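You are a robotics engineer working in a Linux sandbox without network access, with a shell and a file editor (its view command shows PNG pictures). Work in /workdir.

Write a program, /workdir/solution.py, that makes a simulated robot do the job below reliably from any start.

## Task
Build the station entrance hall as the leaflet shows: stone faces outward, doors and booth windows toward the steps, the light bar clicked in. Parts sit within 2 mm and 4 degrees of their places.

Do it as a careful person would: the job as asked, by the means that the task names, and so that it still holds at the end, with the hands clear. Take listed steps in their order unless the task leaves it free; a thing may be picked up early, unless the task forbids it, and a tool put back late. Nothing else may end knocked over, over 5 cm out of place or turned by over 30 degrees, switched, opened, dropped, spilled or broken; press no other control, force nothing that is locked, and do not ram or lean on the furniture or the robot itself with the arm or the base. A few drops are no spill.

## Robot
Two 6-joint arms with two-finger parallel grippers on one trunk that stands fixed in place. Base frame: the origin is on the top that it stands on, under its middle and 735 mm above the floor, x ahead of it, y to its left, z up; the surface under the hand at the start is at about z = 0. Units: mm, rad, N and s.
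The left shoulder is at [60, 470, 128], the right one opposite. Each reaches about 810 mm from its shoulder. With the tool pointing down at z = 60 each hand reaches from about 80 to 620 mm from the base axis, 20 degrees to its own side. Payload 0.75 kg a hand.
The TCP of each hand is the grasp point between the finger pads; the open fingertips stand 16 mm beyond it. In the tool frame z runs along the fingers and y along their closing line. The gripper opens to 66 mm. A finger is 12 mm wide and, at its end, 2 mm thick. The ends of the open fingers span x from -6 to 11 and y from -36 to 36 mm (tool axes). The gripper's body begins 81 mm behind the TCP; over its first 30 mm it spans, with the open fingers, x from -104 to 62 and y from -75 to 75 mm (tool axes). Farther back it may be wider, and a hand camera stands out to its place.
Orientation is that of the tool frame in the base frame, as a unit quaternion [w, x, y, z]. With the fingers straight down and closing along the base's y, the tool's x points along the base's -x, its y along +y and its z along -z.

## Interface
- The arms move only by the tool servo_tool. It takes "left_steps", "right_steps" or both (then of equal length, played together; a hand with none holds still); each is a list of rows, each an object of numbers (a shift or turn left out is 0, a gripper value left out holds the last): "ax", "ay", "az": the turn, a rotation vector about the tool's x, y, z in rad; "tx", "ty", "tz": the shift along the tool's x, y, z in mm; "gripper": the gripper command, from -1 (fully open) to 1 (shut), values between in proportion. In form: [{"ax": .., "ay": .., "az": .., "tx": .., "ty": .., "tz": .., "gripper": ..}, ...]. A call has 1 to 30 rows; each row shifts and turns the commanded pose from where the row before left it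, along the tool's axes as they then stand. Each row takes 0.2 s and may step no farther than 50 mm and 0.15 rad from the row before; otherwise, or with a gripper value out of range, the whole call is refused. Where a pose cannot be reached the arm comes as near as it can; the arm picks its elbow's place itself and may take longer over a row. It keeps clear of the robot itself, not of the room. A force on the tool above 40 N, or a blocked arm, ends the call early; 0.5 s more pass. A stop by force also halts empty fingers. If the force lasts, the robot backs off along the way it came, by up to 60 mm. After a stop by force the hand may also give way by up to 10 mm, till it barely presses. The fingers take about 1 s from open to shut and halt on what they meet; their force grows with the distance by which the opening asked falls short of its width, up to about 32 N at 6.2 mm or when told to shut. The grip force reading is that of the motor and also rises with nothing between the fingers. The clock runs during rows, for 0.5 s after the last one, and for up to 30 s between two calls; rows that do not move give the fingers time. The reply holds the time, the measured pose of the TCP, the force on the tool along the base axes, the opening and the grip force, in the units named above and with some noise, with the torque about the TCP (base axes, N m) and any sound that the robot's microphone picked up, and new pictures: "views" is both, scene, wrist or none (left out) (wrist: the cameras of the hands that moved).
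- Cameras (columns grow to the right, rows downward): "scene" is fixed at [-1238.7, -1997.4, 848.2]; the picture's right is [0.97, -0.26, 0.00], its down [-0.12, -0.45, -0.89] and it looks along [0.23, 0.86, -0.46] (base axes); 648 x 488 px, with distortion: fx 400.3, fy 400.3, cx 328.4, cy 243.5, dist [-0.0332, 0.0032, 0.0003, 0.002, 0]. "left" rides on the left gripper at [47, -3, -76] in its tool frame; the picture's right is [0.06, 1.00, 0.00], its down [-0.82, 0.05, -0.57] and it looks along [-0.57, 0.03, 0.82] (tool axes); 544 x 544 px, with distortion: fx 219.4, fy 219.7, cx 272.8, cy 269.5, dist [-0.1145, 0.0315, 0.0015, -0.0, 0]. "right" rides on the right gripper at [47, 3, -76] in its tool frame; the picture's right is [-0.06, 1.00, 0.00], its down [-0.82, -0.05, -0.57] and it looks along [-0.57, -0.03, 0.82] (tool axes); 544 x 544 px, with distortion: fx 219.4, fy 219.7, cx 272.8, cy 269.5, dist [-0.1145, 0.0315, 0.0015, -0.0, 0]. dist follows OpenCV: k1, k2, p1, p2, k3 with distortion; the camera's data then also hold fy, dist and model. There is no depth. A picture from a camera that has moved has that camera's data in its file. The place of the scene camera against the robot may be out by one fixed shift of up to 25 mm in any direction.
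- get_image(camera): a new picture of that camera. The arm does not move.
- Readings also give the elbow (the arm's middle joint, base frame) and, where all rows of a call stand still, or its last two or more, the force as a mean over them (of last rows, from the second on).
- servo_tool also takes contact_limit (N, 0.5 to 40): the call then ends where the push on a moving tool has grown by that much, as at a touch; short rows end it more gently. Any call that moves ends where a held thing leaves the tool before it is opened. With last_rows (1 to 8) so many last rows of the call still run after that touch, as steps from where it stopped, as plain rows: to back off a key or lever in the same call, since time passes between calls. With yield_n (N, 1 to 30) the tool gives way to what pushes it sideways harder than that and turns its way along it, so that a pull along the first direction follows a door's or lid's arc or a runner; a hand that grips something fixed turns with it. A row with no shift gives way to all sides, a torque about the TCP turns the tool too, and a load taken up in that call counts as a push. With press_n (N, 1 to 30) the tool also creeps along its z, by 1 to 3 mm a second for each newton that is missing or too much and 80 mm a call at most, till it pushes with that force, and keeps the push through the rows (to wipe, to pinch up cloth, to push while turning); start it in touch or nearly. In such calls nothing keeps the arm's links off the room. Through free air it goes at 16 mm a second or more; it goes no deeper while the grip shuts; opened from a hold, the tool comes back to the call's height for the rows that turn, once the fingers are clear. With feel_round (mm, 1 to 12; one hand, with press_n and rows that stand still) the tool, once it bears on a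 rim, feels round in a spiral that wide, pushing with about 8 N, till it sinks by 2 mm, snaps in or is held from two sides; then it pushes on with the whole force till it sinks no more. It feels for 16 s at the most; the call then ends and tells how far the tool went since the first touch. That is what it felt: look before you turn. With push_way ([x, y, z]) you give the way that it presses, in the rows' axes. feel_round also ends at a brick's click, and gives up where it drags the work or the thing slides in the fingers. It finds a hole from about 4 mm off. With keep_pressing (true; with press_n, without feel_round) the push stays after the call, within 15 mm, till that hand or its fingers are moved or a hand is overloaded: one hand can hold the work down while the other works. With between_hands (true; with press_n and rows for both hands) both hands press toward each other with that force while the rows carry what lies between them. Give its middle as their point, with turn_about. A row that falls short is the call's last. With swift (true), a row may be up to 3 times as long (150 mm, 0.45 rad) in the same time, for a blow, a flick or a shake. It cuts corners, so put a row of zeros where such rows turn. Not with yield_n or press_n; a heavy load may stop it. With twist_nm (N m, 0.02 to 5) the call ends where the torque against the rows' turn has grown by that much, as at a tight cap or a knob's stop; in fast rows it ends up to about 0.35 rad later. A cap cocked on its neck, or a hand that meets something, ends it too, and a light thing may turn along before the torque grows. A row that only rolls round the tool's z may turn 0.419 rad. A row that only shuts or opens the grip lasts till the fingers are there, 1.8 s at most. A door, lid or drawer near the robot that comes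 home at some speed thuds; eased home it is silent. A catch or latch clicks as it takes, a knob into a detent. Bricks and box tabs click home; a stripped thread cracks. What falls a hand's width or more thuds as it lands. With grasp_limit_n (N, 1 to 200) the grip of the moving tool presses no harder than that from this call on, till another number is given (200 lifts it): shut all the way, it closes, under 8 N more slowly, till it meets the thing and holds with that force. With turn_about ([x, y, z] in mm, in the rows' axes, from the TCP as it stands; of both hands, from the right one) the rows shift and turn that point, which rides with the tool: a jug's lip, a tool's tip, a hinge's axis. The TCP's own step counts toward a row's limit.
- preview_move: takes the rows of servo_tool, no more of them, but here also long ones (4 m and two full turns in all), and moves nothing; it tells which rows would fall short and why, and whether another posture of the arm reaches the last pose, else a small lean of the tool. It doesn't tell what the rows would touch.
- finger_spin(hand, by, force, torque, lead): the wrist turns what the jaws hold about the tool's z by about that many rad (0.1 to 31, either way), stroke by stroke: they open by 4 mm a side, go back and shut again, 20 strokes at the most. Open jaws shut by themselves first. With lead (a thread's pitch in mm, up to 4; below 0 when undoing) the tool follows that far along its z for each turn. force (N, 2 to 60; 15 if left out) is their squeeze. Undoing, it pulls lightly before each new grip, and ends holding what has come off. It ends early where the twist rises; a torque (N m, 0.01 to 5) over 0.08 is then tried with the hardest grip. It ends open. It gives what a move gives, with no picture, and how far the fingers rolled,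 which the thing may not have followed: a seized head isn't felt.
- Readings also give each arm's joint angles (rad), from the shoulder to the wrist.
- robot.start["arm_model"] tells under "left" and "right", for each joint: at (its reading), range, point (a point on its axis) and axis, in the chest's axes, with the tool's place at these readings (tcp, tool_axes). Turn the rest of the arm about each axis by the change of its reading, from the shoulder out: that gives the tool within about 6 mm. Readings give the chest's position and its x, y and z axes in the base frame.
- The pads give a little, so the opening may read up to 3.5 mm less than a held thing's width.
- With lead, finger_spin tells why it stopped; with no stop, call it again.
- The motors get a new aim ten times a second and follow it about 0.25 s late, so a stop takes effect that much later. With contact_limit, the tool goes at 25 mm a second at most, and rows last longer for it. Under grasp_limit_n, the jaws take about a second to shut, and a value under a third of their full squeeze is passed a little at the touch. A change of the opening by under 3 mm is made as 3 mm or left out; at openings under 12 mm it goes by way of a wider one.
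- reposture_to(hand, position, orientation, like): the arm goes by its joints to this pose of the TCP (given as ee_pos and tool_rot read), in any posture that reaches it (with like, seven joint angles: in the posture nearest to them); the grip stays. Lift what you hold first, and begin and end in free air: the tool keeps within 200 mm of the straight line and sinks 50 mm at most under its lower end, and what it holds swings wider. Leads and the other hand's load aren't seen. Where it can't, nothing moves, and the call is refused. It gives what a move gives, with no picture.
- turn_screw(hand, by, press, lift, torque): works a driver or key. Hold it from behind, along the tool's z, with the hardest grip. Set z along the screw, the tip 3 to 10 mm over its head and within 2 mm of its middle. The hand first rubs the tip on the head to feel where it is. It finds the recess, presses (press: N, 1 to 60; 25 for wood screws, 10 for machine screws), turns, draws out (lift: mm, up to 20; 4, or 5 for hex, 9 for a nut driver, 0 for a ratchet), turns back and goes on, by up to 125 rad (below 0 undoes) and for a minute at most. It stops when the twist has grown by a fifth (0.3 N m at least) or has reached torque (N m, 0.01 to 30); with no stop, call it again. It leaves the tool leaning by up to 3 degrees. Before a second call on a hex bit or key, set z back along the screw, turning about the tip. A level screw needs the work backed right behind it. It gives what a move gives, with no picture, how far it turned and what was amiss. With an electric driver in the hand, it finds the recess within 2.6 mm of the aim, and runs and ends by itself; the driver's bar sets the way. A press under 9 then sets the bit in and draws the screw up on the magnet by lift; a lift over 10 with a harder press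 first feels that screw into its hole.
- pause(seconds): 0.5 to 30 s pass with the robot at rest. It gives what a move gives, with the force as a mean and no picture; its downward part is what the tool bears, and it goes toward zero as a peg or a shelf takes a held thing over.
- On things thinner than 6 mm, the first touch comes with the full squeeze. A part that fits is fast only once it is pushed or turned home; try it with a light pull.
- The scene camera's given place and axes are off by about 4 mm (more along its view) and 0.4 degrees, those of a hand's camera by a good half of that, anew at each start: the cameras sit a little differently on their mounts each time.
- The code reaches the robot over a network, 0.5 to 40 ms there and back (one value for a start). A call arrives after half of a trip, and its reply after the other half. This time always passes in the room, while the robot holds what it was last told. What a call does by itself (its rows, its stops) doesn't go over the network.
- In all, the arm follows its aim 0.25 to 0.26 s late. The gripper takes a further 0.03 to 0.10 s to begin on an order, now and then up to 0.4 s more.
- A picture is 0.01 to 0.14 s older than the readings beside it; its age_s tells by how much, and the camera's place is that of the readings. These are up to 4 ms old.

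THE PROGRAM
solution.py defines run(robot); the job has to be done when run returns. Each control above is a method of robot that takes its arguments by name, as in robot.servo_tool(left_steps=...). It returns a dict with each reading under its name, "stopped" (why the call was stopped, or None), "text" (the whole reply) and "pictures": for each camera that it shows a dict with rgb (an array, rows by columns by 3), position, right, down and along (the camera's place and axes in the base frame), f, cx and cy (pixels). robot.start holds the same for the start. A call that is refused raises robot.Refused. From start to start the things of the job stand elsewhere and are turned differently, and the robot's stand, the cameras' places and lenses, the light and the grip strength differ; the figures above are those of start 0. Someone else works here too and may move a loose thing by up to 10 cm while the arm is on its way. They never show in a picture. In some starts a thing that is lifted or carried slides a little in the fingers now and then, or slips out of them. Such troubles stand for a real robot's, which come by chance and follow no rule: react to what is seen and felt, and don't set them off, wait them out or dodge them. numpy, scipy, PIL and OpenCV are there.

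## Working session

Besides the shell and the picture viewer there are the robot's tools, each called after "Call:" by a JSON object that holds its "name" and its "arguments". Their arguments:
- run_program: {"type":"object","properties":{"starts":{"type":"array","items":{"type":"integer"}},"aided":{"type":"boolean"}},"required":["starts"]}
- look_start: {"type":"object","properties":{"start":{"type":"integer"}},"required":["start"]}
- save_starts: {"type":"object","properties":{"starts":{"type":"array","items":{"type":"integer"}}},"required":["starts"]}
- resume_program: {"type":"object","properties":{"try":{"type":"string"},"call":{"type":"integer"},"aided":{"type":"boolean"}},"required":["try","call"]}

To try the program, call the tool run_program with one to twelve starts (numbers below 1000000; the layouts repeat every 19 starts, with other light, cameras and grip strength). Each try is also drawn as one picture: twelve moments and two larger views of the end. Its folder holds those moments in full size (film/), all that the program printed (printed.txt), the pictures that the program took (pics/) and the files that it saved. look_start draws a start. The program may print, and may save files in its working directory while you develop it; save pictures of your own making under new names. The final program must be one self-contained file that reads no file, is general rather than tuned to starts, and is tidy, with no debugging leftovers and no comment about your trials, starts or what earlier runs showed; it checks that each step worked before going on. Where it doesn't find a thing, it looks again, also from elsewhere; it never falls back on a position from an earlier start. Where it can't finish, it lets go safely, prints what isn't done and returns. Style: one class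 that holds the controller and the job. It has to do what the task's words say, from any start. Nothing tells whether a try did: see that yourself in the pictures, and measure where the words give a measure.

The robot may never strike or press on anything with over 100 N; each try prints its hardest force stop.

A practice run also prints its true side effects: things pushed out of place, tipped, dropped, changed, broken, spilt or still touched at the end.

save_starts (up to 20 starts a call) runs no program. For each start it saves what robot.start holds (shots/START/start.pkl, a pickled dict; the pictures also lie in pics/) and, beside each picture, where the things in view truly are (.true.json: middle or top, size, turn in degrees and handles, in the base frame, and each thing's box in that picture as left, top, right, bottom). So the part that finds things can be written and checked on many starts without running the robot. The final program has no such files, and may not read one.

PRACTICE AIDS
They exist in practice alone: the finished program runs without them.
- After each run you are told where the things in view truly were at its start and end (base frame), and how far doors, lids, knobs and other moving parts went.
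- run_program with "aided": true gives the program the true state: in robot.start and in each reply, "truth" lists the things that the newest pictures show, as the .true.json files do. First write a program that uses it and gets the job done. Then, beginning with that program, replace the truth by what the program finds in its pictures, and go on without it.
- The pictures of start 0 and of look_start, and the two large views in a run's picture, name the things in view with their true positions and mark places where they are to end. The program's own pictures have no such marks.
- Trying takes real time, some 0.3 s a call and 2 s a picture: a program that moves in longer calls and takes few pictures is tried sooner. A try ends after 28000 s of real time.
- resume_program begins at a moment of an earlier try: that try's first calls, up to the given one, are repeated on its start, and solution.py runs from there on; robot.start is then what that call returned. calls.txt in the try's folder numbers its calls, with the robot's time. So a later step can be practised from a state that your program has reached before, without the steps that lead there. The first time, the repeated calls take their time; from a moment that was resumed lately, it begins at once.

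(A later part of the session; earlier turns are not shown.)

View /workdir/tmp/m.png

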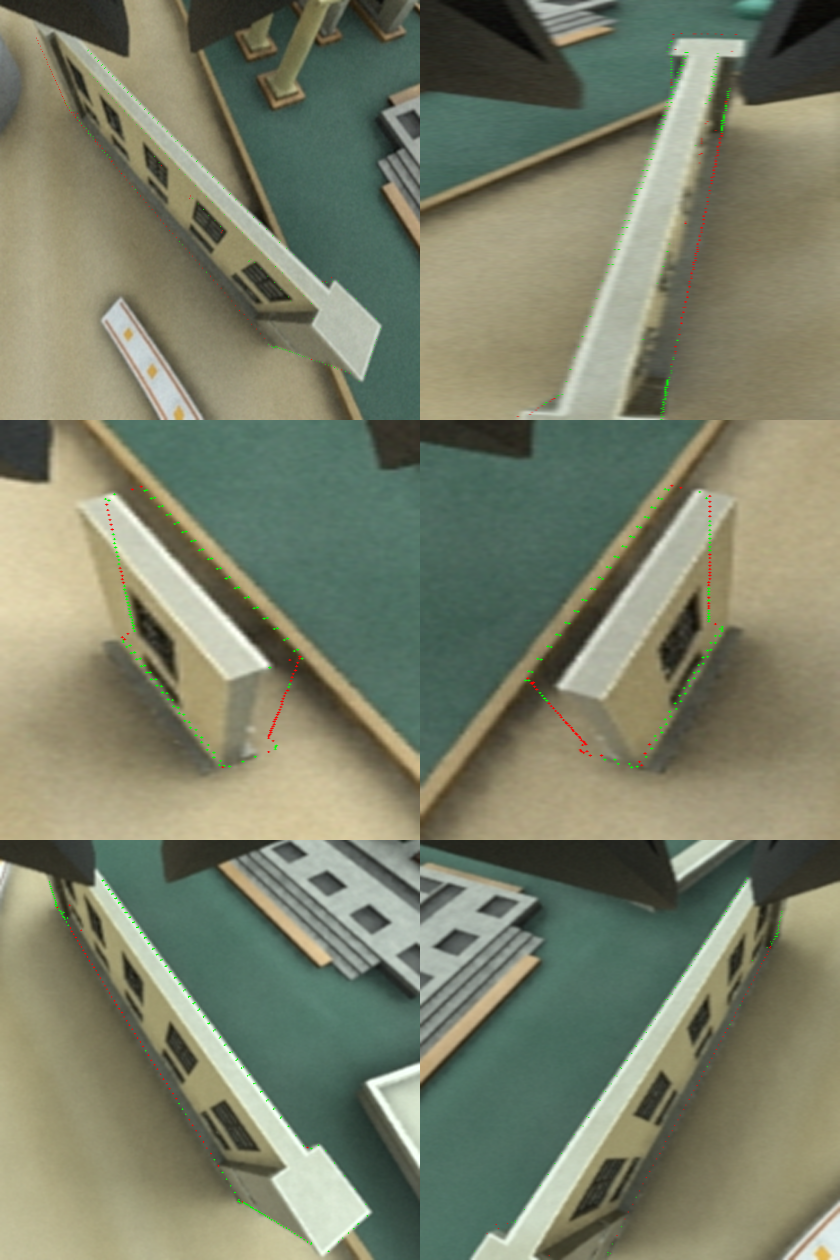

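```bash
cd /workdir && ls && ls src dev tmp | head -150 && wc -l src/*
```

```text
__pycache__
dev
pics
runs
shots
solution.py
src
start0
tmp
dev:
__pycache__
build.py
data.py
ex.py
geo.py
harness.py
kin.py
lab.py
parts.py
shapes.py
sub.py
survey_probe.py

src:
a_geometry.py
b_shapes.py
c_parts.py
c_steps.py
d_vision.py
d_vision2.py
e_control.py
f_plan.py
g_find.py
h_survey.py
i_handle.py
j_job.py

tmp:
F.npy
L1.pkl
a.txt
all.py
b.txt
ba.py
ba2.py
ba_004_start6.pkl
ba_005_start0.pkl
bench.py
bfit.py
bias.py
bl.py
body.pkl
body.py
body2.py
body3.py
cal.py
cal2.py
calls.py
cams.py
cfit.py
colours.npy
cs.py
cu.py
d.txt
d3.txt
d8.txt
dA.txt
dB.txt
dC.txt
dall.sh
det.py
dist.py
e.py
end.py
ev.sh
faces.py
fing.py
fitall.pkl
fitall.py
gt.py
gv.py
hand.py
ids.py
ins.py
jt.py
kin0.py
kp.py
lay
lg.py
lg.sh
lib.py
loc6.py
loc_006_start10.pkl
loc_006_start18.pkl
m.png
m1.png
m2.png
mf2.py
mfit.py
mont.py
odd.py
off.py
or1.py
or2.py
ortho.py
ov.py
ovl.py
p1.py
pA.txt
pB.txt
p_bar.pkl
p_bar.png
p_booth.pkl
p_booth.png
p_column.pkl
p_column.png
p_dome.pkl
p_dome.png
p_door.pkl
p_door.png
p_frame.pkl
p_frame.png
p_roof.pkl
p_roof.png
p_side.pkl
p_side.png
p_turret.pkl
p_turret.png
p_window.pkl
p_window.png
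pfit.py
pk.sh
pl.py
pl1.txt
pl2.py
pl2.txt
plan.py
ps.txt
r.sh
rel.py
replay.py
rp_035_start59.pkl
rp_035_start67.pkl
seq.py
show.py
slide.py
solution_035.py
src_a
src_b
src_c10
src_c11
src_c12
src_c9
st.sh
sum.py
t.py
t1.py
t2.py
t3.py
  153 src/a_geometry.py
  142 src/b_shapes.py
  127 src/c_parts.py
   97 src/c_steps.py
  142 src/d_vision.py
  168 src/d_vision2.py
  212 src/e_control.py
  106 src/f_plan.py
  148 src/g_find.py
  136 src/h_survey.py
  356 src/i_handle.py
  141 src/j_job.py
 1928 total
```

```bash
cd /workdir && cat src/a_geometry.py src/b_shapes.py
```

```text
"""Builds the model station entrance hall with two soft arms and their hand cameras.

The parts are known by their shapes and are found by fitting these shapes to the
pictures. The base plate anchors the frame in which the arms are calibrated.
"""
from itertools import islice, product
from types import SimpleNamespace as Record

import cv2
import numpy as np
from scipy.spatial import ConvexHull
from scipy.spatial.transform import Rotation

# ------------------------------------------------------------------ geometry

DEG = np.pi / 180
X, Y, Z = np.eye(3)


def frame(p=(0, 0, 0), R=np.eye(3)):
    T = np.eye(4)
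    T[:3, :3], T[:3, 3] = R, p
    return T


def inverse(T):
    return frame(-T[:3, 3] @ T[:3, :3], T[:3, :3].T)


def carry(T, points):
    return np.asarray(points) @ T[:3, :3].T + T[:3, 3]


def skew(v):
    return np.array([[0, -v[2], v[1]], [v[2], 0, -v[0]], [-v[1], v[0], 0]])


def spin(v):
    """The rotation matrix of a rotation vector."""
    angle = np.sqrt(np.dot(v, v)) + 1e-12
    K = skew(v) / angle
    return np.eye(3) + np.sin(angle) * K + (1 - np.cos(angle)) * K @ K


def nudge(T, x):
    """T shifted by x[:3] and turned about its own origin by x[3:], in world axes."""
    return frame(T[:3, 3] + x[:3], spin(x[3:]) @ T[:3, :3])


def offset(A, B):
    """The nudge that takes B to A."""
    return np.r_[A[:3, 3] - B[:3, 3], Rotation.from_matrix(A[:3, :3] @ B[:3, :3].T).as_rotvec()]


def lever(centre, T):
    """The matrix that turns a nudge about the centre into a nudge of T."""
    return np.block([[np.eye(3), -skew(T[:3, 3] - centre)], [np.zeros((3, 3)), np.eye(3)]])


def shifted(T, v):
    return frame(T[:3, 3] + v, T[:3, :3])


def upright(x, y, z, yaw=0):
    return frame((x, y, z), spin(Z * yaw))


HALF_TURN = upright(0, 0, 0, np.pi)


def heading(T):
    return np.arctan2(T[1, 0], T[0, 0])


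def nearness(points, places):
    """Each point's distance from the nearest of the places, as seen from above."""
    gaps = np.asarray(points)[..., None, :2] - np.reshape(places, (-1, 3))[:, :2]
    return np.linalg.norm(gaps, axis=-1).min(-1, initial=np.inf)


def tightness(mm, degrees):
    """The information matrix of a pose that is known to within these spreads."""
    return np.diag(np.r_[np.ones(3) / mm, np.ones(3) / degrees / DEG] ** 2)


def downward(yaw, pitch=0):
    """A tool that points down, its camera on the side opposite to yaw, leaning toward yaw."""
    return spin(Z * yaw) @ spin(-Y * pitch) @ np.diag([-1.0, 1, -1])


# ---------------------------------------------------------------- kinematics

HANDS = ('right', 'left')
SHOULDER = {'left': np.array([60, 470, 128.0]), 'right': np.array([60, -470, 128.0])}
JOINT_SIGNS = {'left': np.array([-1, 1, 1, -1, 1, -1]), 'right': np.ones(6)}
UPPER_ARM, FOREARM, HAND = np.array([59.75, 0, 300.03]), 300.0, 199.73
# Poses are chosen within the easy range of the joints; a move that is under way may use the full one.
EASY_RANGE = np.array([(-2.6, -1.2, 0.36, -2.9, 0.2, -3.0), (2.6, 1.2, 2.9, 2.9, 2.15, 3.0)])
FULL_RANGE = np.array([(-3.0, -1.7, 0.27, -3.04, 0.05, -3.04), (3.0, 1.215, 3.05, 3.04, 2.19, 3.04)])
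LINK_WEIGHTS = (7.8, 8.8, 8.8)
FRICTION_MIDDLE = np.array([0, -0.35, 0.25, 0, 0, 0]) * DEG
FRICTION_BAND = np.array([0.28, 0.65, 0.5, 0.25, 0.25, 0.3]) * DEG


def chain(hand, q):
    """The tool's pose, and a point on and the direction of each joint's axis."""
    R1 = spin(Z * q[0])
    R2 = R1 @ spin(Y * q[1])
    R3 = R2 @ spin(Y * q[2])
    R4 = R3 @ spin(Z * q[3])
    R6 = R4 @ spin(Y * q[4]) @ spin(Z * q[5])
    shoulder = SHOULDER[hand]
    elbow = shoulder + R2 @ UPPER_ARM
    wrist = elbow + R3[:, 2] * FOREARM
    return (frame(wrist + R6[:, 2] * HAND, R6),
            np.array([shoulder, shoulder, elbow, wrist, wrist, wrist]),
            np.array([Z, R1[:, 1], R1[:, 1], R3[:, 2], R4[:, 1], R6[:, 2]]))


def jacobian(points, axes, at):
    return np.vstack([np.cross(axes, at - points).T, axes.T])


def joints_of(hand, T):
    """The elbow-up joint angles of a tool pose, or None beyond the arm's length."""
    w = T[:3, 3] - HAND * T[:3, 2] - SHOULDER[hand]
    upper, crook = np.linalg.norm(UPPER_ARM), np.arctan2(UPPER_ARM[0], UPPER_ARM[2])
    c = (w @ w - upper ** 2 - FOREARM ** 2) / (2 * upper * FOREARM)
    if abs(c) > 1:
        return None
    bend = np.arccos(c)
    q1 = np.arctan2(w[1], w[0])
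    q2 = (np.arctan2(np.hypot(w[0], w[1]), w[2]) - crook
          - np.arctan2(FOREARM * np.sin(bend), upper + FOREARM * c))
    M = (spin(Z * q1) @ spin(Y * (q2 + bend + crook))).T @ T[:3, :3]
    return np.array([q1, q2, bend + crook, np.arctan2(M[1, 2], M[0, 2]),
                     np.arccos(np.clip(M[2, 2], -1, 1)), np.arctan2(M[2, 1], -M[2, 0])])


def inward(hand, T):
    """The level direction from a pose to the arm's shoulder."""
    way = (SHOULDER[hand] - T[:3, 3]) * (1, 1, 0)
    return way / np.linalg.norm(way)


def gravity_torques(hand, q):
    T, points, axes = chain(hand, q)
    centres = ((points[1] + points[2]) / 2, (points[2] + points[3]) / 2, points[3] + T[:3, 2] * 100)
    levers = np.cross(Z, axes)
    return sum(weight / 1000 * ((points - centre) * levers).sum(1) * (np.arange(6) <= last)
                for weight, centre, last in zip(LINK_WEIGHTS, centres, (1, 2, 5)))


# -------------------------------------------------------------------- shapes

(ANY, HIDDEN, MAT, TABLE, PLY, PAVING, PIT, STONE, WHITE, CREAM, SAND, SLATE, BROWN, GREEN, TEAL,
 GLASS, DIAL, ORANGE, DARK, RED, ICE, AMBER) = range(22)
COLOURS = np.array([
    (0, 0, 0), (0, 0, 0), (70, 100, 90), (183, 176, 144), (165, 150, 112), (166, 175, 172),
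    (90, 96, 96), (175, 184, 166), (192, 202, 190), (222, 228, 204), (218, 220, 166),
    (98, 112, 116), (105, 76, 58), (85, 132, 96), (85, 150, 136), (48, 58, 60), (239, 239, 228),
    (185, 150, 108), (58, 63, 67), (120, 52, 30), (215, 230, 233), (222, 182, 76)], float)


def box(xs, ys, zs, stuff):
    return np.array(list(product(xs, ys, zs)), float), stuff


def block(w, d, z0, z1, stuff, x=0, y=0):
    return box((x - w / 2, x + w / 2), (y - d / 2, y + d / 2), (z0, z1), stuff)


def lathe(rings, stuff, n=16):
    a = (np.arange(n) + 0.5) * 2 * np.pi / n
    return np.vstack([np.c_[r * np.cos(a), r * np.sin(a), np.full(n, z)] for r, z in rings]), stuff


def slab(w, d, z0, z1, stuff, holes):
    """A plate with holes (w, d, x, y), cut into boxes."""
    ys = sorted({-d / 2, d / 2} | {y + s * hd / 2 for _, hd, _, y in holes for s in (-1, 1)})
    boxes = []
    for y0, y1 in zip(ys, ys[1:]):
        cuts = [x + s * hw / 2 for hw, hd, x, y in holes for s in (-1, 1)
                if abs((y0 + y1) / 2 - y) < hd / 2]
        xs = [-w / 2] + sorted(cuts) + [w / 2]
        boxes += [box(span, (y0, y1), (z0, z1), stuff) for span in zip(xs[::2], xs[1::2])]
    return boxes


def shape(solids, step=2.5, berth=1):
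    """A union of convex solids, with points along its open edges; it needs berth times the usual clearance."""
    planes, starts, stuffs, rows = [], [], [], []
    for corners, stuff in solids:
        hull = ConvexHull(corners)
        faces, face_of = np.unique(hull.equations.round(5), axis=0, return_inverse=True)
        starts.append(len(planes))
        planes += list(faces)
        stuffs += [stuff] * len(faces)
        for i, k in product(range(len(face_of)), range(3)):
            j = hull.neighbors[i, k]
            if i < j and face_of[i] != face_of[j]:
                a, b = corners[np.delete(hull.simplices[i], k)]
                length = np.linalg.norm(b - a)
                n = max(1, int(length / step))
                rows += [np.r_[a + t * (b - a), (b - a) / n, faces[face_of[i], :3],
                               faces[face_of[j], :3]] for t in (np.arange(n) + 0.5) / n]
    corners = np.vstack([c for c, _ in solids])
    s = Record(planes=np.array(planes, np.float32), starts=np.array(starts), stuffs=np.array(stuffs),
               owner=np.repeat(np.arange(len(starts)), np.diff(np.r_[starts, len(planes)])),
               corners=corners, low=corners.min(0), high=corners.max(0), berth=berth)
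    s.middle = (s.low + s.high) / 2
    p, along, n1, n2 = np.split(np.array(rows), 4, 1)
    free = (gap(s, p + 0.15 * (n1 - 0.6 * n2)) > 0) | (gap(s, p + 0.15 * (n2 - 0.6 * n1)) > 0)
    s.points, s.along, s.n1, s.n2 = p[free], along[free], n1[free], n2[free]
    s.box = box(*zip(s.low, s.high), ANY)[0]
    return s


def skin(s, step):
    """Points on a grid over the shape's surface, with their normals, stuffs and areas."""
    rows = []
    for axis, sign in product(range(3), (-1, 1)):
        counts = np.ceil((s.high - s.low) / step).astype(int)
        counts[axis] = 1
        cell = (s.high - s.low) / counts
        aims = s.low + (np.indices(counts).reshape(3, -1).T + 0.5) * cell
        origin = s.middle + np.eye(3)[axis] * sign * 20000
        rays = (aims - origin) / np.linalg.norm(aims - origin, axis=1, keepdims=True)
        reach, who, stuff, normal = cast([body(s, np.eye(4))], origin, rays)
        k = (who == 0) & (np.abs(normal).argmax(1) == axis)
        area = np.prod(cell) / cell[axis] / np.abs(normal[k, axis])
        rows.append(np.c_[origin + rays[k] * reach[k, None], normal[k], stuff[k], area])
    rows = np.vstack(rows)
    return Record(points=rows[:, :3], normals=rows[:, 3:6], stuffs=rows[:, 6].astype(int), areas=rows[:, 7])


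def probes_of(s, step):
    """Points on the shape's faces and edges, about step apart, to test it against others."""
    points = np.vstack([s.corners, s.points, skin(s, step).points])
    return points[np.unique((points / step * 1.3).round(), axis=0, return_index=True)[1]]


def gap(s, points):
    """A lower bound of each point's distance from the shape; below 0 inside it."""
    heights = points.astype(np.float32) @ s.planes[:, :3].T + s.planes[:, 3]
    return np.maximum.reduceat(heights, s.starts, 1).min(1)


def clearance(clouds, obstacles, cap=30.0):
    """For each cloud of points its least gap from the obstacles, up to cap."""
    least, low, high = np.full(len(clouds), cap), clouds.min(1), clouds.max(1)
    for thing in obstacles:
        s, corners = thing.shape, carry(thing.T, thing.shape.box)
        rows = np.flatnonzero(np.maximum(corners.min(0) - high, low - corners.max(0)).max(1) < least * s.berth)
        local = carry(inverse(thing.T), clouds[rows])
        r, k = np.nonzero(np.maximum(s.low - local, local - s.high).max(2) < least[rows, None] * s.berth)
        np.minimum.at(least, rows[r], gap(s, local[r, k]) / s.berth)
    return least


def cast(bodies, origin, rays):
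    """For each unit ray the distance, index, stuff and normal of the body that it meets."""
    n = len(rays)
    reach, who, stuff, normal = np.full(n, np.inf), np.full(n, -1), np.zeros(n, int), np.zeros((n, 3))
    for i, body in enumerate(bodies):
        s, R = body.shape, body.T[:3, :3]
        o, d = (origin - body.T[:3, 3]) @ R, rays @ R + 1e-9
        a, b = (s.low - o) / d, (s.high - o) / d
        near, far = np.minimum(a, b).max(1), np.maximum(a, b).min(1)
        hits = np.flatnonzero((near <= far) & (far > 0) & (near < reach))
        batch = 1000000 // len(s.planes)
        for k in (hits[j:j + batch] for j in range(0, len(hits), batch)):
            slope = d[k].astype(np.float32) @ s.planes[:, :3].T + 1e-12
            t = -(s.planes[:, :3] @ o + s.planes[:, 3]).astype(np.float32) / slope
            enter = np.where(slope < 0, t, -np.inf)
            inward = np.maximum.reduceat(enter, s.starts, 1)
            outward = np.minimum.reduceat(np.where(slope > 0, t, np.inf), s.starts, 1)
            inward[(inward > outward) | (inward <= 0)] = np.inf
            face = np.where(s.owner == inward.argmin(1)[:, None], enter, -np.inf).argmax(1)
            nearer = inward.min(1) < reach[k]
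            k, face = k[nearer], face[nearer]
            reach[k], who[k], stuff[k] = inward.min(1)[nearer], i, s.stuffs[face]
            normal[k] = s.planes[face, :3] @ R.T
    return reach, who, stuff, normal


def shade(stuff, normal, light):
    return COLOURS[stuff] * (light[0] + (light[1] - light[0]) * np.clip(normal[:, 2], -0.4, 1))[:, None]


def body(form, T, info=None, **more):
    """A shape in the world; with info, a fit may move it about the pose that it has now."""
    return Record(shape=form, T=T, prior=T, info=info, **more)
```

```bash
cd /workdir && cat src/c_parts.py src/c_steps.py
```

```text
# ------------------------------------------------------------ kit and hands
# A part's frame: origin in the middle of its foot, x along it, front toward -y.

MAT_TOP, PLATE_TOP, SOCKET_DEPTH, PLAY = 9.0, 21.0, 5.0, 0.4
COLUMN_XS = [(k - 2.5) * 32.12 for k in range(6)]
BAYS = np.array([-61.1, -32.1, 0, 32.1, 61.1])
SOCKETS = ([(174, 14, 0, 50.1), (174, 14, 0, -14.2), (30, 18, 0, 30)]
           + [(12, 46, s * 80.3, 18) for s in (-1, 1)] + [(36, 14, s * 44.1, 18) for s in (-1, 1)]
           + [(16, 16, x, -48.3) for x in COLUMN_XS])


def prism(outline, ys, stuff):
    return np.array([(x, y, z) for y in ys for x, z in outline], float), stuff


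def taper(sections, stuff):
    return np.array([(x, y, z) for z, xs, ys in sections for x in xs for y in ys], float), stuff


def foot(w, d, height, stuff):
    """A block whose lower edges are bevelled."""
    return taper([(z, (cut - w / 2, w / 2 - cut), (cut - d / 2, d / 2 - cut))
                  for z, cut in ((0, 1), (1, 0), (height, 0))], stuff)


def turned(solid, R):
    return solid[0] @ R.T, solid[1]


def wall(length, depth, doors=0):
    """A wall on a plinth, with two rows of windows and a cornice in front; the long ones end in piers."""
    solids = [foot(length, depth, 8.8, PAVING), block(length, 6, 8.8, 100, STONE),
              block(length, 1, 96, 100, STONE, y=-3)]
    for x in BAYS[np.abs(BAYS) < length / 2]:
        solids += [block(16.2, 6.2, 48.3, 84.1, GLASS, x),
                   block(16.2, 6.2, *((9.8, 36.9, RED) if abs(x) < doors else (17.4, 36.8, GLASS)), x)]
    for x in (-79.8, 79.8) * (length > 100):
        solids += [block(13.6, 13.3, 8.8, 96, STONE, x), block(14.4, 14.2, 96, 100, STONE, x)]
    return solids


def gable(eave, ridge, ys, stuff):
    return prism(((-88.7, 5), (88.7, 5), (-88.7, eave), (88.7, eave), (0, ridge)), ys, stuff)


def dials(radius, proud, stuff):
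    ring = [(radius * np.cos(a), 21.2 + radius * np.sin(a)) for a in np.arange(12) * np.pi / 6]
    dial = prism(ring, (-12 - proud, 12 + proud), stuff)
    return [dial, turned(dial, spin(Z * np.pi / 2))]


def part(name, solids, turns=1):
    """A shape that can be searched for. It looks the same in so many turns about its z."""
    s = shape(solids)
    size = s.high - s.low
    s.name, s.turns = name, turns
    s.skin = skin(s, np.sqrt(size @ np.roll(size, 1) / 130))
    s.probes = probes_of(s, 6)
    return s


PLATE = part('base plate', slab(189, 127, -SOCKET_DEPTH, 0, PAVING,
                                [(w + 2 * PLAY, d + 2 * PLAY, x, y) for w, d, x, y in SOCKETS])
             + [block(189, 127, MAT_TOP - PLATE_TOP, -SOCKET_DEPTH, PIT)])
COLUMN = part('column', [foot(16, 16, 8.3, SAND), lathe([(7.3, 8.3), (7.3, 10.3)], SAND, 12),
                         lathe([(6.5, 10.3), (6.2, 50), (5.5, 93.3)], SAND),
                         lathe([(5.5, 93.3), (6.8, 96.8)], SAND, 8), block(14.5, 14.5, 96.8, 100, SAND),
                         lathe([(2.2, 100), (2.2, 103), (1, 106)], SAND, 8)], 4)
WINDOW_WALL = part('window wall', wall(174, 14))
DOOR_WALL = part('door wall', wall(174, 14, 40))
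SIDE_WALL = part('side wall', wall(46, 12))
FRAME = part('ceiling frame', slab(187, 125, 17.3, 22, WHITE, [(179.6, 117.3, 0, 0)])
             + slab(182, 119.8, 0, 17.3, WHITE, [(148.2, 50, 0, 19), (148.2, 16.2, 0, -30.1)])
             + [block(14, d, 2.4, top, WHITE, x, 19 + y) for x in (-67.2, 67.2)
                for d, top, y in ((15, 6.6, 0), (2.5, 11.3, -8.7), (2.5, 11.3, 8.7))])
ROOF = part('roof', [block(179.3, 117.1, 0, 6, STONE), gable(6.1, 30.4, (-56.5, 56.5), SLATE),
                     gable(7.2, 30.8, (-58.3, -56.5), STONE), gable(7.2, 30.8, (56.5, 58.3), STONE),
                     block(32, 32, 20, 38.3, STONE)] + slab(32, 32, 38.3, 43.8, STONE, [(25, 25, 0, 0)]), 2)
TURRET = part('turret', [foot(24.2, 24.2, 33.3, STONE), block(28.2, 28.2, 33.3, 36.4, WHITE),
                         lathe([(4.2, 36.4), (4.2, 42), (3.2, 43)], STONE, 8)]
              + dials(9.4, 0.3, DARK) + dials(7.8, 0.5, DIAL), 4)
DOME = part('dome', [lathe([(12, 0), (12, 10), (11.1, 14.6), (8.5, 18.5), (4.6, 21.1), (2, 21.9)], TEAL),
                     lathe([(2, 21.9), (0.3, 30)], TEAL, 6), lathe([(4.5, -0.1), (4.5, 1)], DARK, 8)], 8)
BOOTH = part('booth', [block(30, 18, 0, 33.5, GREEN), block(32, 20, 33.5, 36, WHITE)]
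             + [block(10.2, 1, 17, 30.9, SAND, x=s * 7.1, y=-8.7) for s in (-1, 1)])
BENCH = part('bench', [block(36, 14, 0, 5.6, STONE), block(34.4, 13.5, 5.6, 10.3, BROWN), block(34.4, 2.9, 10.3, 17, BROWN)]
             + [block(1.3, 13.8, 5.6, 12.7, BROWN, x=k * 16.8) for k in (-1, 0, 1)], 2)
BAR = part('light bar', [block(147, 13.2, 0, 7.4, WHITE), block(147, 13.2, 7.4, 7.9, ICE)]
           + [block(4.1, 4.1, 7.4, 8.1, AMBER, x=(k - 3.5) * 17.12) for k in range(8)], 2)
BAR.skin.points[BAR.skin.stuffs == ICE, 1] *= 0.6  # its top is sampled between the copper tracks

# The work board in the plate's frame: mat, steps and battens, racks, and the leaflet that leans behind.
RACKS = ([(174, 14, -235, y) for y in (53, -2)] + [(46, 12, x, -57) for x in (-285, -185)]
         + [(16, 16, -135 - 40 * k, -117) for k in range(6)])
MAT_BOARD = shape([block(760, 520, -PLATE_TOP, -13, PLY, y=98), block(752, 512, -13, -12, MAT, y=98)], 20)
BOARD = [MAT_BOARD,
         shape([taper([(-12, (-72, 72), (-81, -63.5)), (-2, (-72, 72), (-66, -63.5))], PAVING)]
               + [block(114, 8, -12.5, -8, ORANGE, y=y) for y in (-86, 68)]
               + [block(8, 73, -12.5, -8, ORANGE, x, -9) for x in (-99, 99)], 20),
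         shape([block(w + 10, d + 10, -12.5, -8, ORANGE, x, y) for w, d, x, y in RACKS], 20),
         shape([taper([(-12, (-212, 212), (160, 310)), (252, (-212, 212), (306, 310))], ANY)], 20)]
ROOM = ([shape([box((-60, 900), (-1200, 1200), (-20, 0), TABLE)], 500),
         shape([lathe([(54, 0), (54, 40), (40, 90)], ANY), lathe([(32, 90), (32, 900)], ANY, 8)], 50)]
        + [shape([(lathe(rings, DARK, 8)[0] + (*SHOULDER[hand][:2], 0), DARK) for rings in (
            [(111, 0), (111, 20)], [(76, 20), (76, 75)], [(60, 75), (60, 170)])], 50, 2) for hand in HANDS])
MAT_EVERYWHERE = shape([box((0, 900), (-1200, 1200), (0, 1), MAT)], 500)
UNSEEN = shape([box((40, 560), (-750, 900), (0, 125), ANY)], 500)

FINGERS = [shape([taper([(z, xs, np.multiply(ys, side)) for z, xs, ys in (
    (16.5, (-3.5, 8.5), (0, 2.5)), (-10, (-12, 16), (0, 11)), (-40, (-23, 26), (3, 28)),
    (-80, (-28, 30), (5, 31)))], HIDDEN)], 4) for side in (-1, 1)]
PALM = shape([box((-28, 28), (-75, 75), (-115, -72), HIDDEN),
              box((-112, -28), (-22, 22), (-138, -91), HIDDEN),
              box((28, 66), (-24, 24), (-115, -68), HIDDEN),
              box((-35, 35), (-35, 35), (-225, -115), HIDDEN)], 8)
LOWER_ARM = shape([box((-35, 35), (-35, 35), (-FOREARM - 30, 25), HIDDEN)], 15)
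for limb, spacing in ((FINGERS[0], 5), (FINGERS[1], 5), (PALM, 11), (LOWER_ARM, 25)):
    limb.probes = probes_of(limb, spacing)


def hand_bodies(T, opening):
    return [body(PALM, T)] + [body(finger, T @ frame(Y * side * opening / 2))
                              for finger, side in zip(FINGERS, (-1, 1))]


def cloud(bodies):
    return np.vstack([carry(b.T, b.shape.probes) for b in bodies])


# ----------------------------------------------------------- grips and steps

FINGER_GAP, HOVER = 6.0, 40.0
ASKEW = 35 * DEG  # a small part turns this far into fingers that have no room to meet it squarely
UPRIGHT, SIDES = np.eye(3), [spin(v * np.pi / 2) for v in (X, Y, -X, -Y)]
PAD = np.mgrid[-3:8.1:1.5, 0:1, 3.5:16:1.5].reshape(3, -1).T
PAD_MIDDLE = np.array([2.5, 0, 11])
# Where a part may be pinched: point, closing axes, width, the tips' reach past the point, cost.
PINCHES = {
    'bench': [((0, 0, 10), [X], 35, 3.5, 0), ((0, 0, 8), [Y], 14, 2, 2)],
    'booth': [((0, 0, 30), [X], 32, 6, 0), ((0, 0, 30), [Y], 20, 6, 0.5),
              ((0, 0, 16), [X], 30, 5, 2), ((0, 0, 16), [Y], 18, 5, 2)],
    'window wall': [((0, 0, 84), [Y], 7, 7, 0)],
    'door wall': [((0, 0, 84), [Y], 7, 7, 0)],
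    'side wall': [((0, 0, 84), [Y], 7, 7, 0), ((0, 0, 70), [X], 46, 3, 4)],
    'column': [((0, 0, 86), [X, Y], 12, 6, 0), ((0, 0, 60), [X, Y], 12, 6, 4)],
    'ceiling frame': [((0, -14, 12), [Y], 16, 6, 0)],
    'light bar': [((x, 0, 5), [Y], 13, 3, abs(x) / 14) for x in (0, -58, 58)],
    'roof': [((0, 0, 38), [X, Y], 32, 6, 0)],
    'turret': [((0, 0, 30), [X, Y], 28, 6, 0), ((0, 0, 17), [X, Y], 24, 6, 0.5)],
    'dome': [((0, 0, 8), [spin(Z * k * 15 * DEG) @ X for k in range(12)], 24, 4, 0),
             ((0, 0, 8.4), [spin(Z * k * 30 * DEG) @ (0.8, 0, 0.6) for k in range(12)], 27.5, 4, 1)]}


def grips_of(form):
    """The ways to hold a part, the handiest first; hold is the part's pose in the tool's frame."""
    if hasattr(form, 'grips'):
        return form.grips
    grips = []
    for point, axes, width, reach, cost in PINCHES[form.name]:
        pads = np.vstack([PAD + Y * side * (width / 2 - 1.5) for side in (-1, 1)])
        for axis, pitch, side, less in product(axes, np.arange(-180, 180, 10) * DEG, (1, -1), (0, 2.5, 5)):
            along = spin(axis * pitch) @ (axis * axis[2] - Z) / np.sqrt(1 - axis[2] ** 2)
            R = np.c_[np.cross(side * axis, along), side * axis, along]
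            G = frame(point - R @ (2.5, 0, 16 - reach + less), R)
            if (gap(form, carry(G, pads)) < 0).sum() < 12:
                continue
            turnable = max(form.high) < 45 and axis is Y and abs(pitch) < 0.4
            for askew in (0, -1, 1)[:1 + 2 * turnable]:
                H, opening = upright(0, 0, 0, askew * ASKEW) @ G, min(width + 2 * FINGER_GAP + 14 * abs(askew), 66)
                palm, *fingers = (gap(form, cloud([b])).min() for b in hand_bodies(H, opening))
                if palm > 6 and min(fingers) > 2:
                    grips.append(Record(hold=inverse(H), point=np.array(point), axis=side * axis, width=width, opening=opening,
                                        cost=cost + 3 * min(abs(pitch), 1) ** 2 + 0.6 * less + 6 * abs(askew)))
    form.grips = sorted(grips, key=lambda grip: grip.cost)
    return form.grips


def rests_of(form):
    """The rotations in which a part stands firm, other than upright."""
    sizes = np.abs(SIDES) @ (form.high - form.low)
    return [R for R, size in zip(SIDES, sizes) if size[2] < 3 * size.min()]


def points_down(G):
    """Whether a tool comes from high enough, with its jaws level enough, to work on the table."""
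    return G[2, 2] < -0.45 and abs(G[2, 1]) < 0.5


def squared(hold, grip):
    """A part's pose in the tool's frame once the flat pads have centred and squared it."""
    R = spin(np.cross(hold[:3, :3] @ grip.axis, Y)) @ hold[:3, :3]
    return frame(carry(hold, grip.point) * (1, 0, 1) - R @ grip.point, R)


def step(form, base, x, y, z, yaw=0, depth=SOCKET_DEPTH):
    """A part's place on the part below it; it enters its seat by depth."""
    return Record(form=form, base=base, place=upright(x, y, z, yaw * DEG), depth=depth)


STEPS = ([step(BENCH, PLATE, x, 18, -5) for x in (44.1, -44.1)]
         + [step(BOOTH, PLATE, 0, 30, -5), step(WINDOW_WALL, PLATE, 0, 50.1, -5, 180),
            step(SIDE_WALL, PLATE, -80.3, 18, -5, -90), step(SIDE_WALL, PLATE, 80.3, 18, -5, 90),
            step(DOOR_WALL, PLATE, 0, -14.2, -5)]
         + [step(COLUMN, PLATE, x, -48.3, -5) for x in COLUMN_XS[::-1]]
         + [step(FRAME, PLATE, 0, 0, 95, depth=6), step(BAR, FRAME, 0, 19, 6.6, depth=10.7),
            step(ROOF, FRAME, 0, 0, 17.3, depth=4.7), step(TURRET, ROOF, 0, 0, 38.3, depth=5.5),
            step(DOME, TURRET, 0, 0, 36.4, depth=6.6)])


def site_of(step):
    """A step's place in the plate's frame."""
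    below = [other for other in STEPS if other.form is step.base]
    return site_of(below[0]) @ step.place if below else step.place


def turns_of(form, T):
    return [T @ upright(0, 0, 0, 2 * np.pi * k / form.turns) for k in range(form.turns)]


def misfit(form, T, goal):
    """How far a part's foot is beside its goal at most, how far above it, and its tilt in degrees."""
    foot = form.box[::2] * (1, 1, 0) * (form is not DOME)
    way = carry(T, foot) - carry(goal, foot)
    return np.abs(way @ goal[:3, :2]).max(), way[:, 2].max(), np.arccos(min(T[:3, 2] @ goal[:3, 2], 1)) / DEG
```

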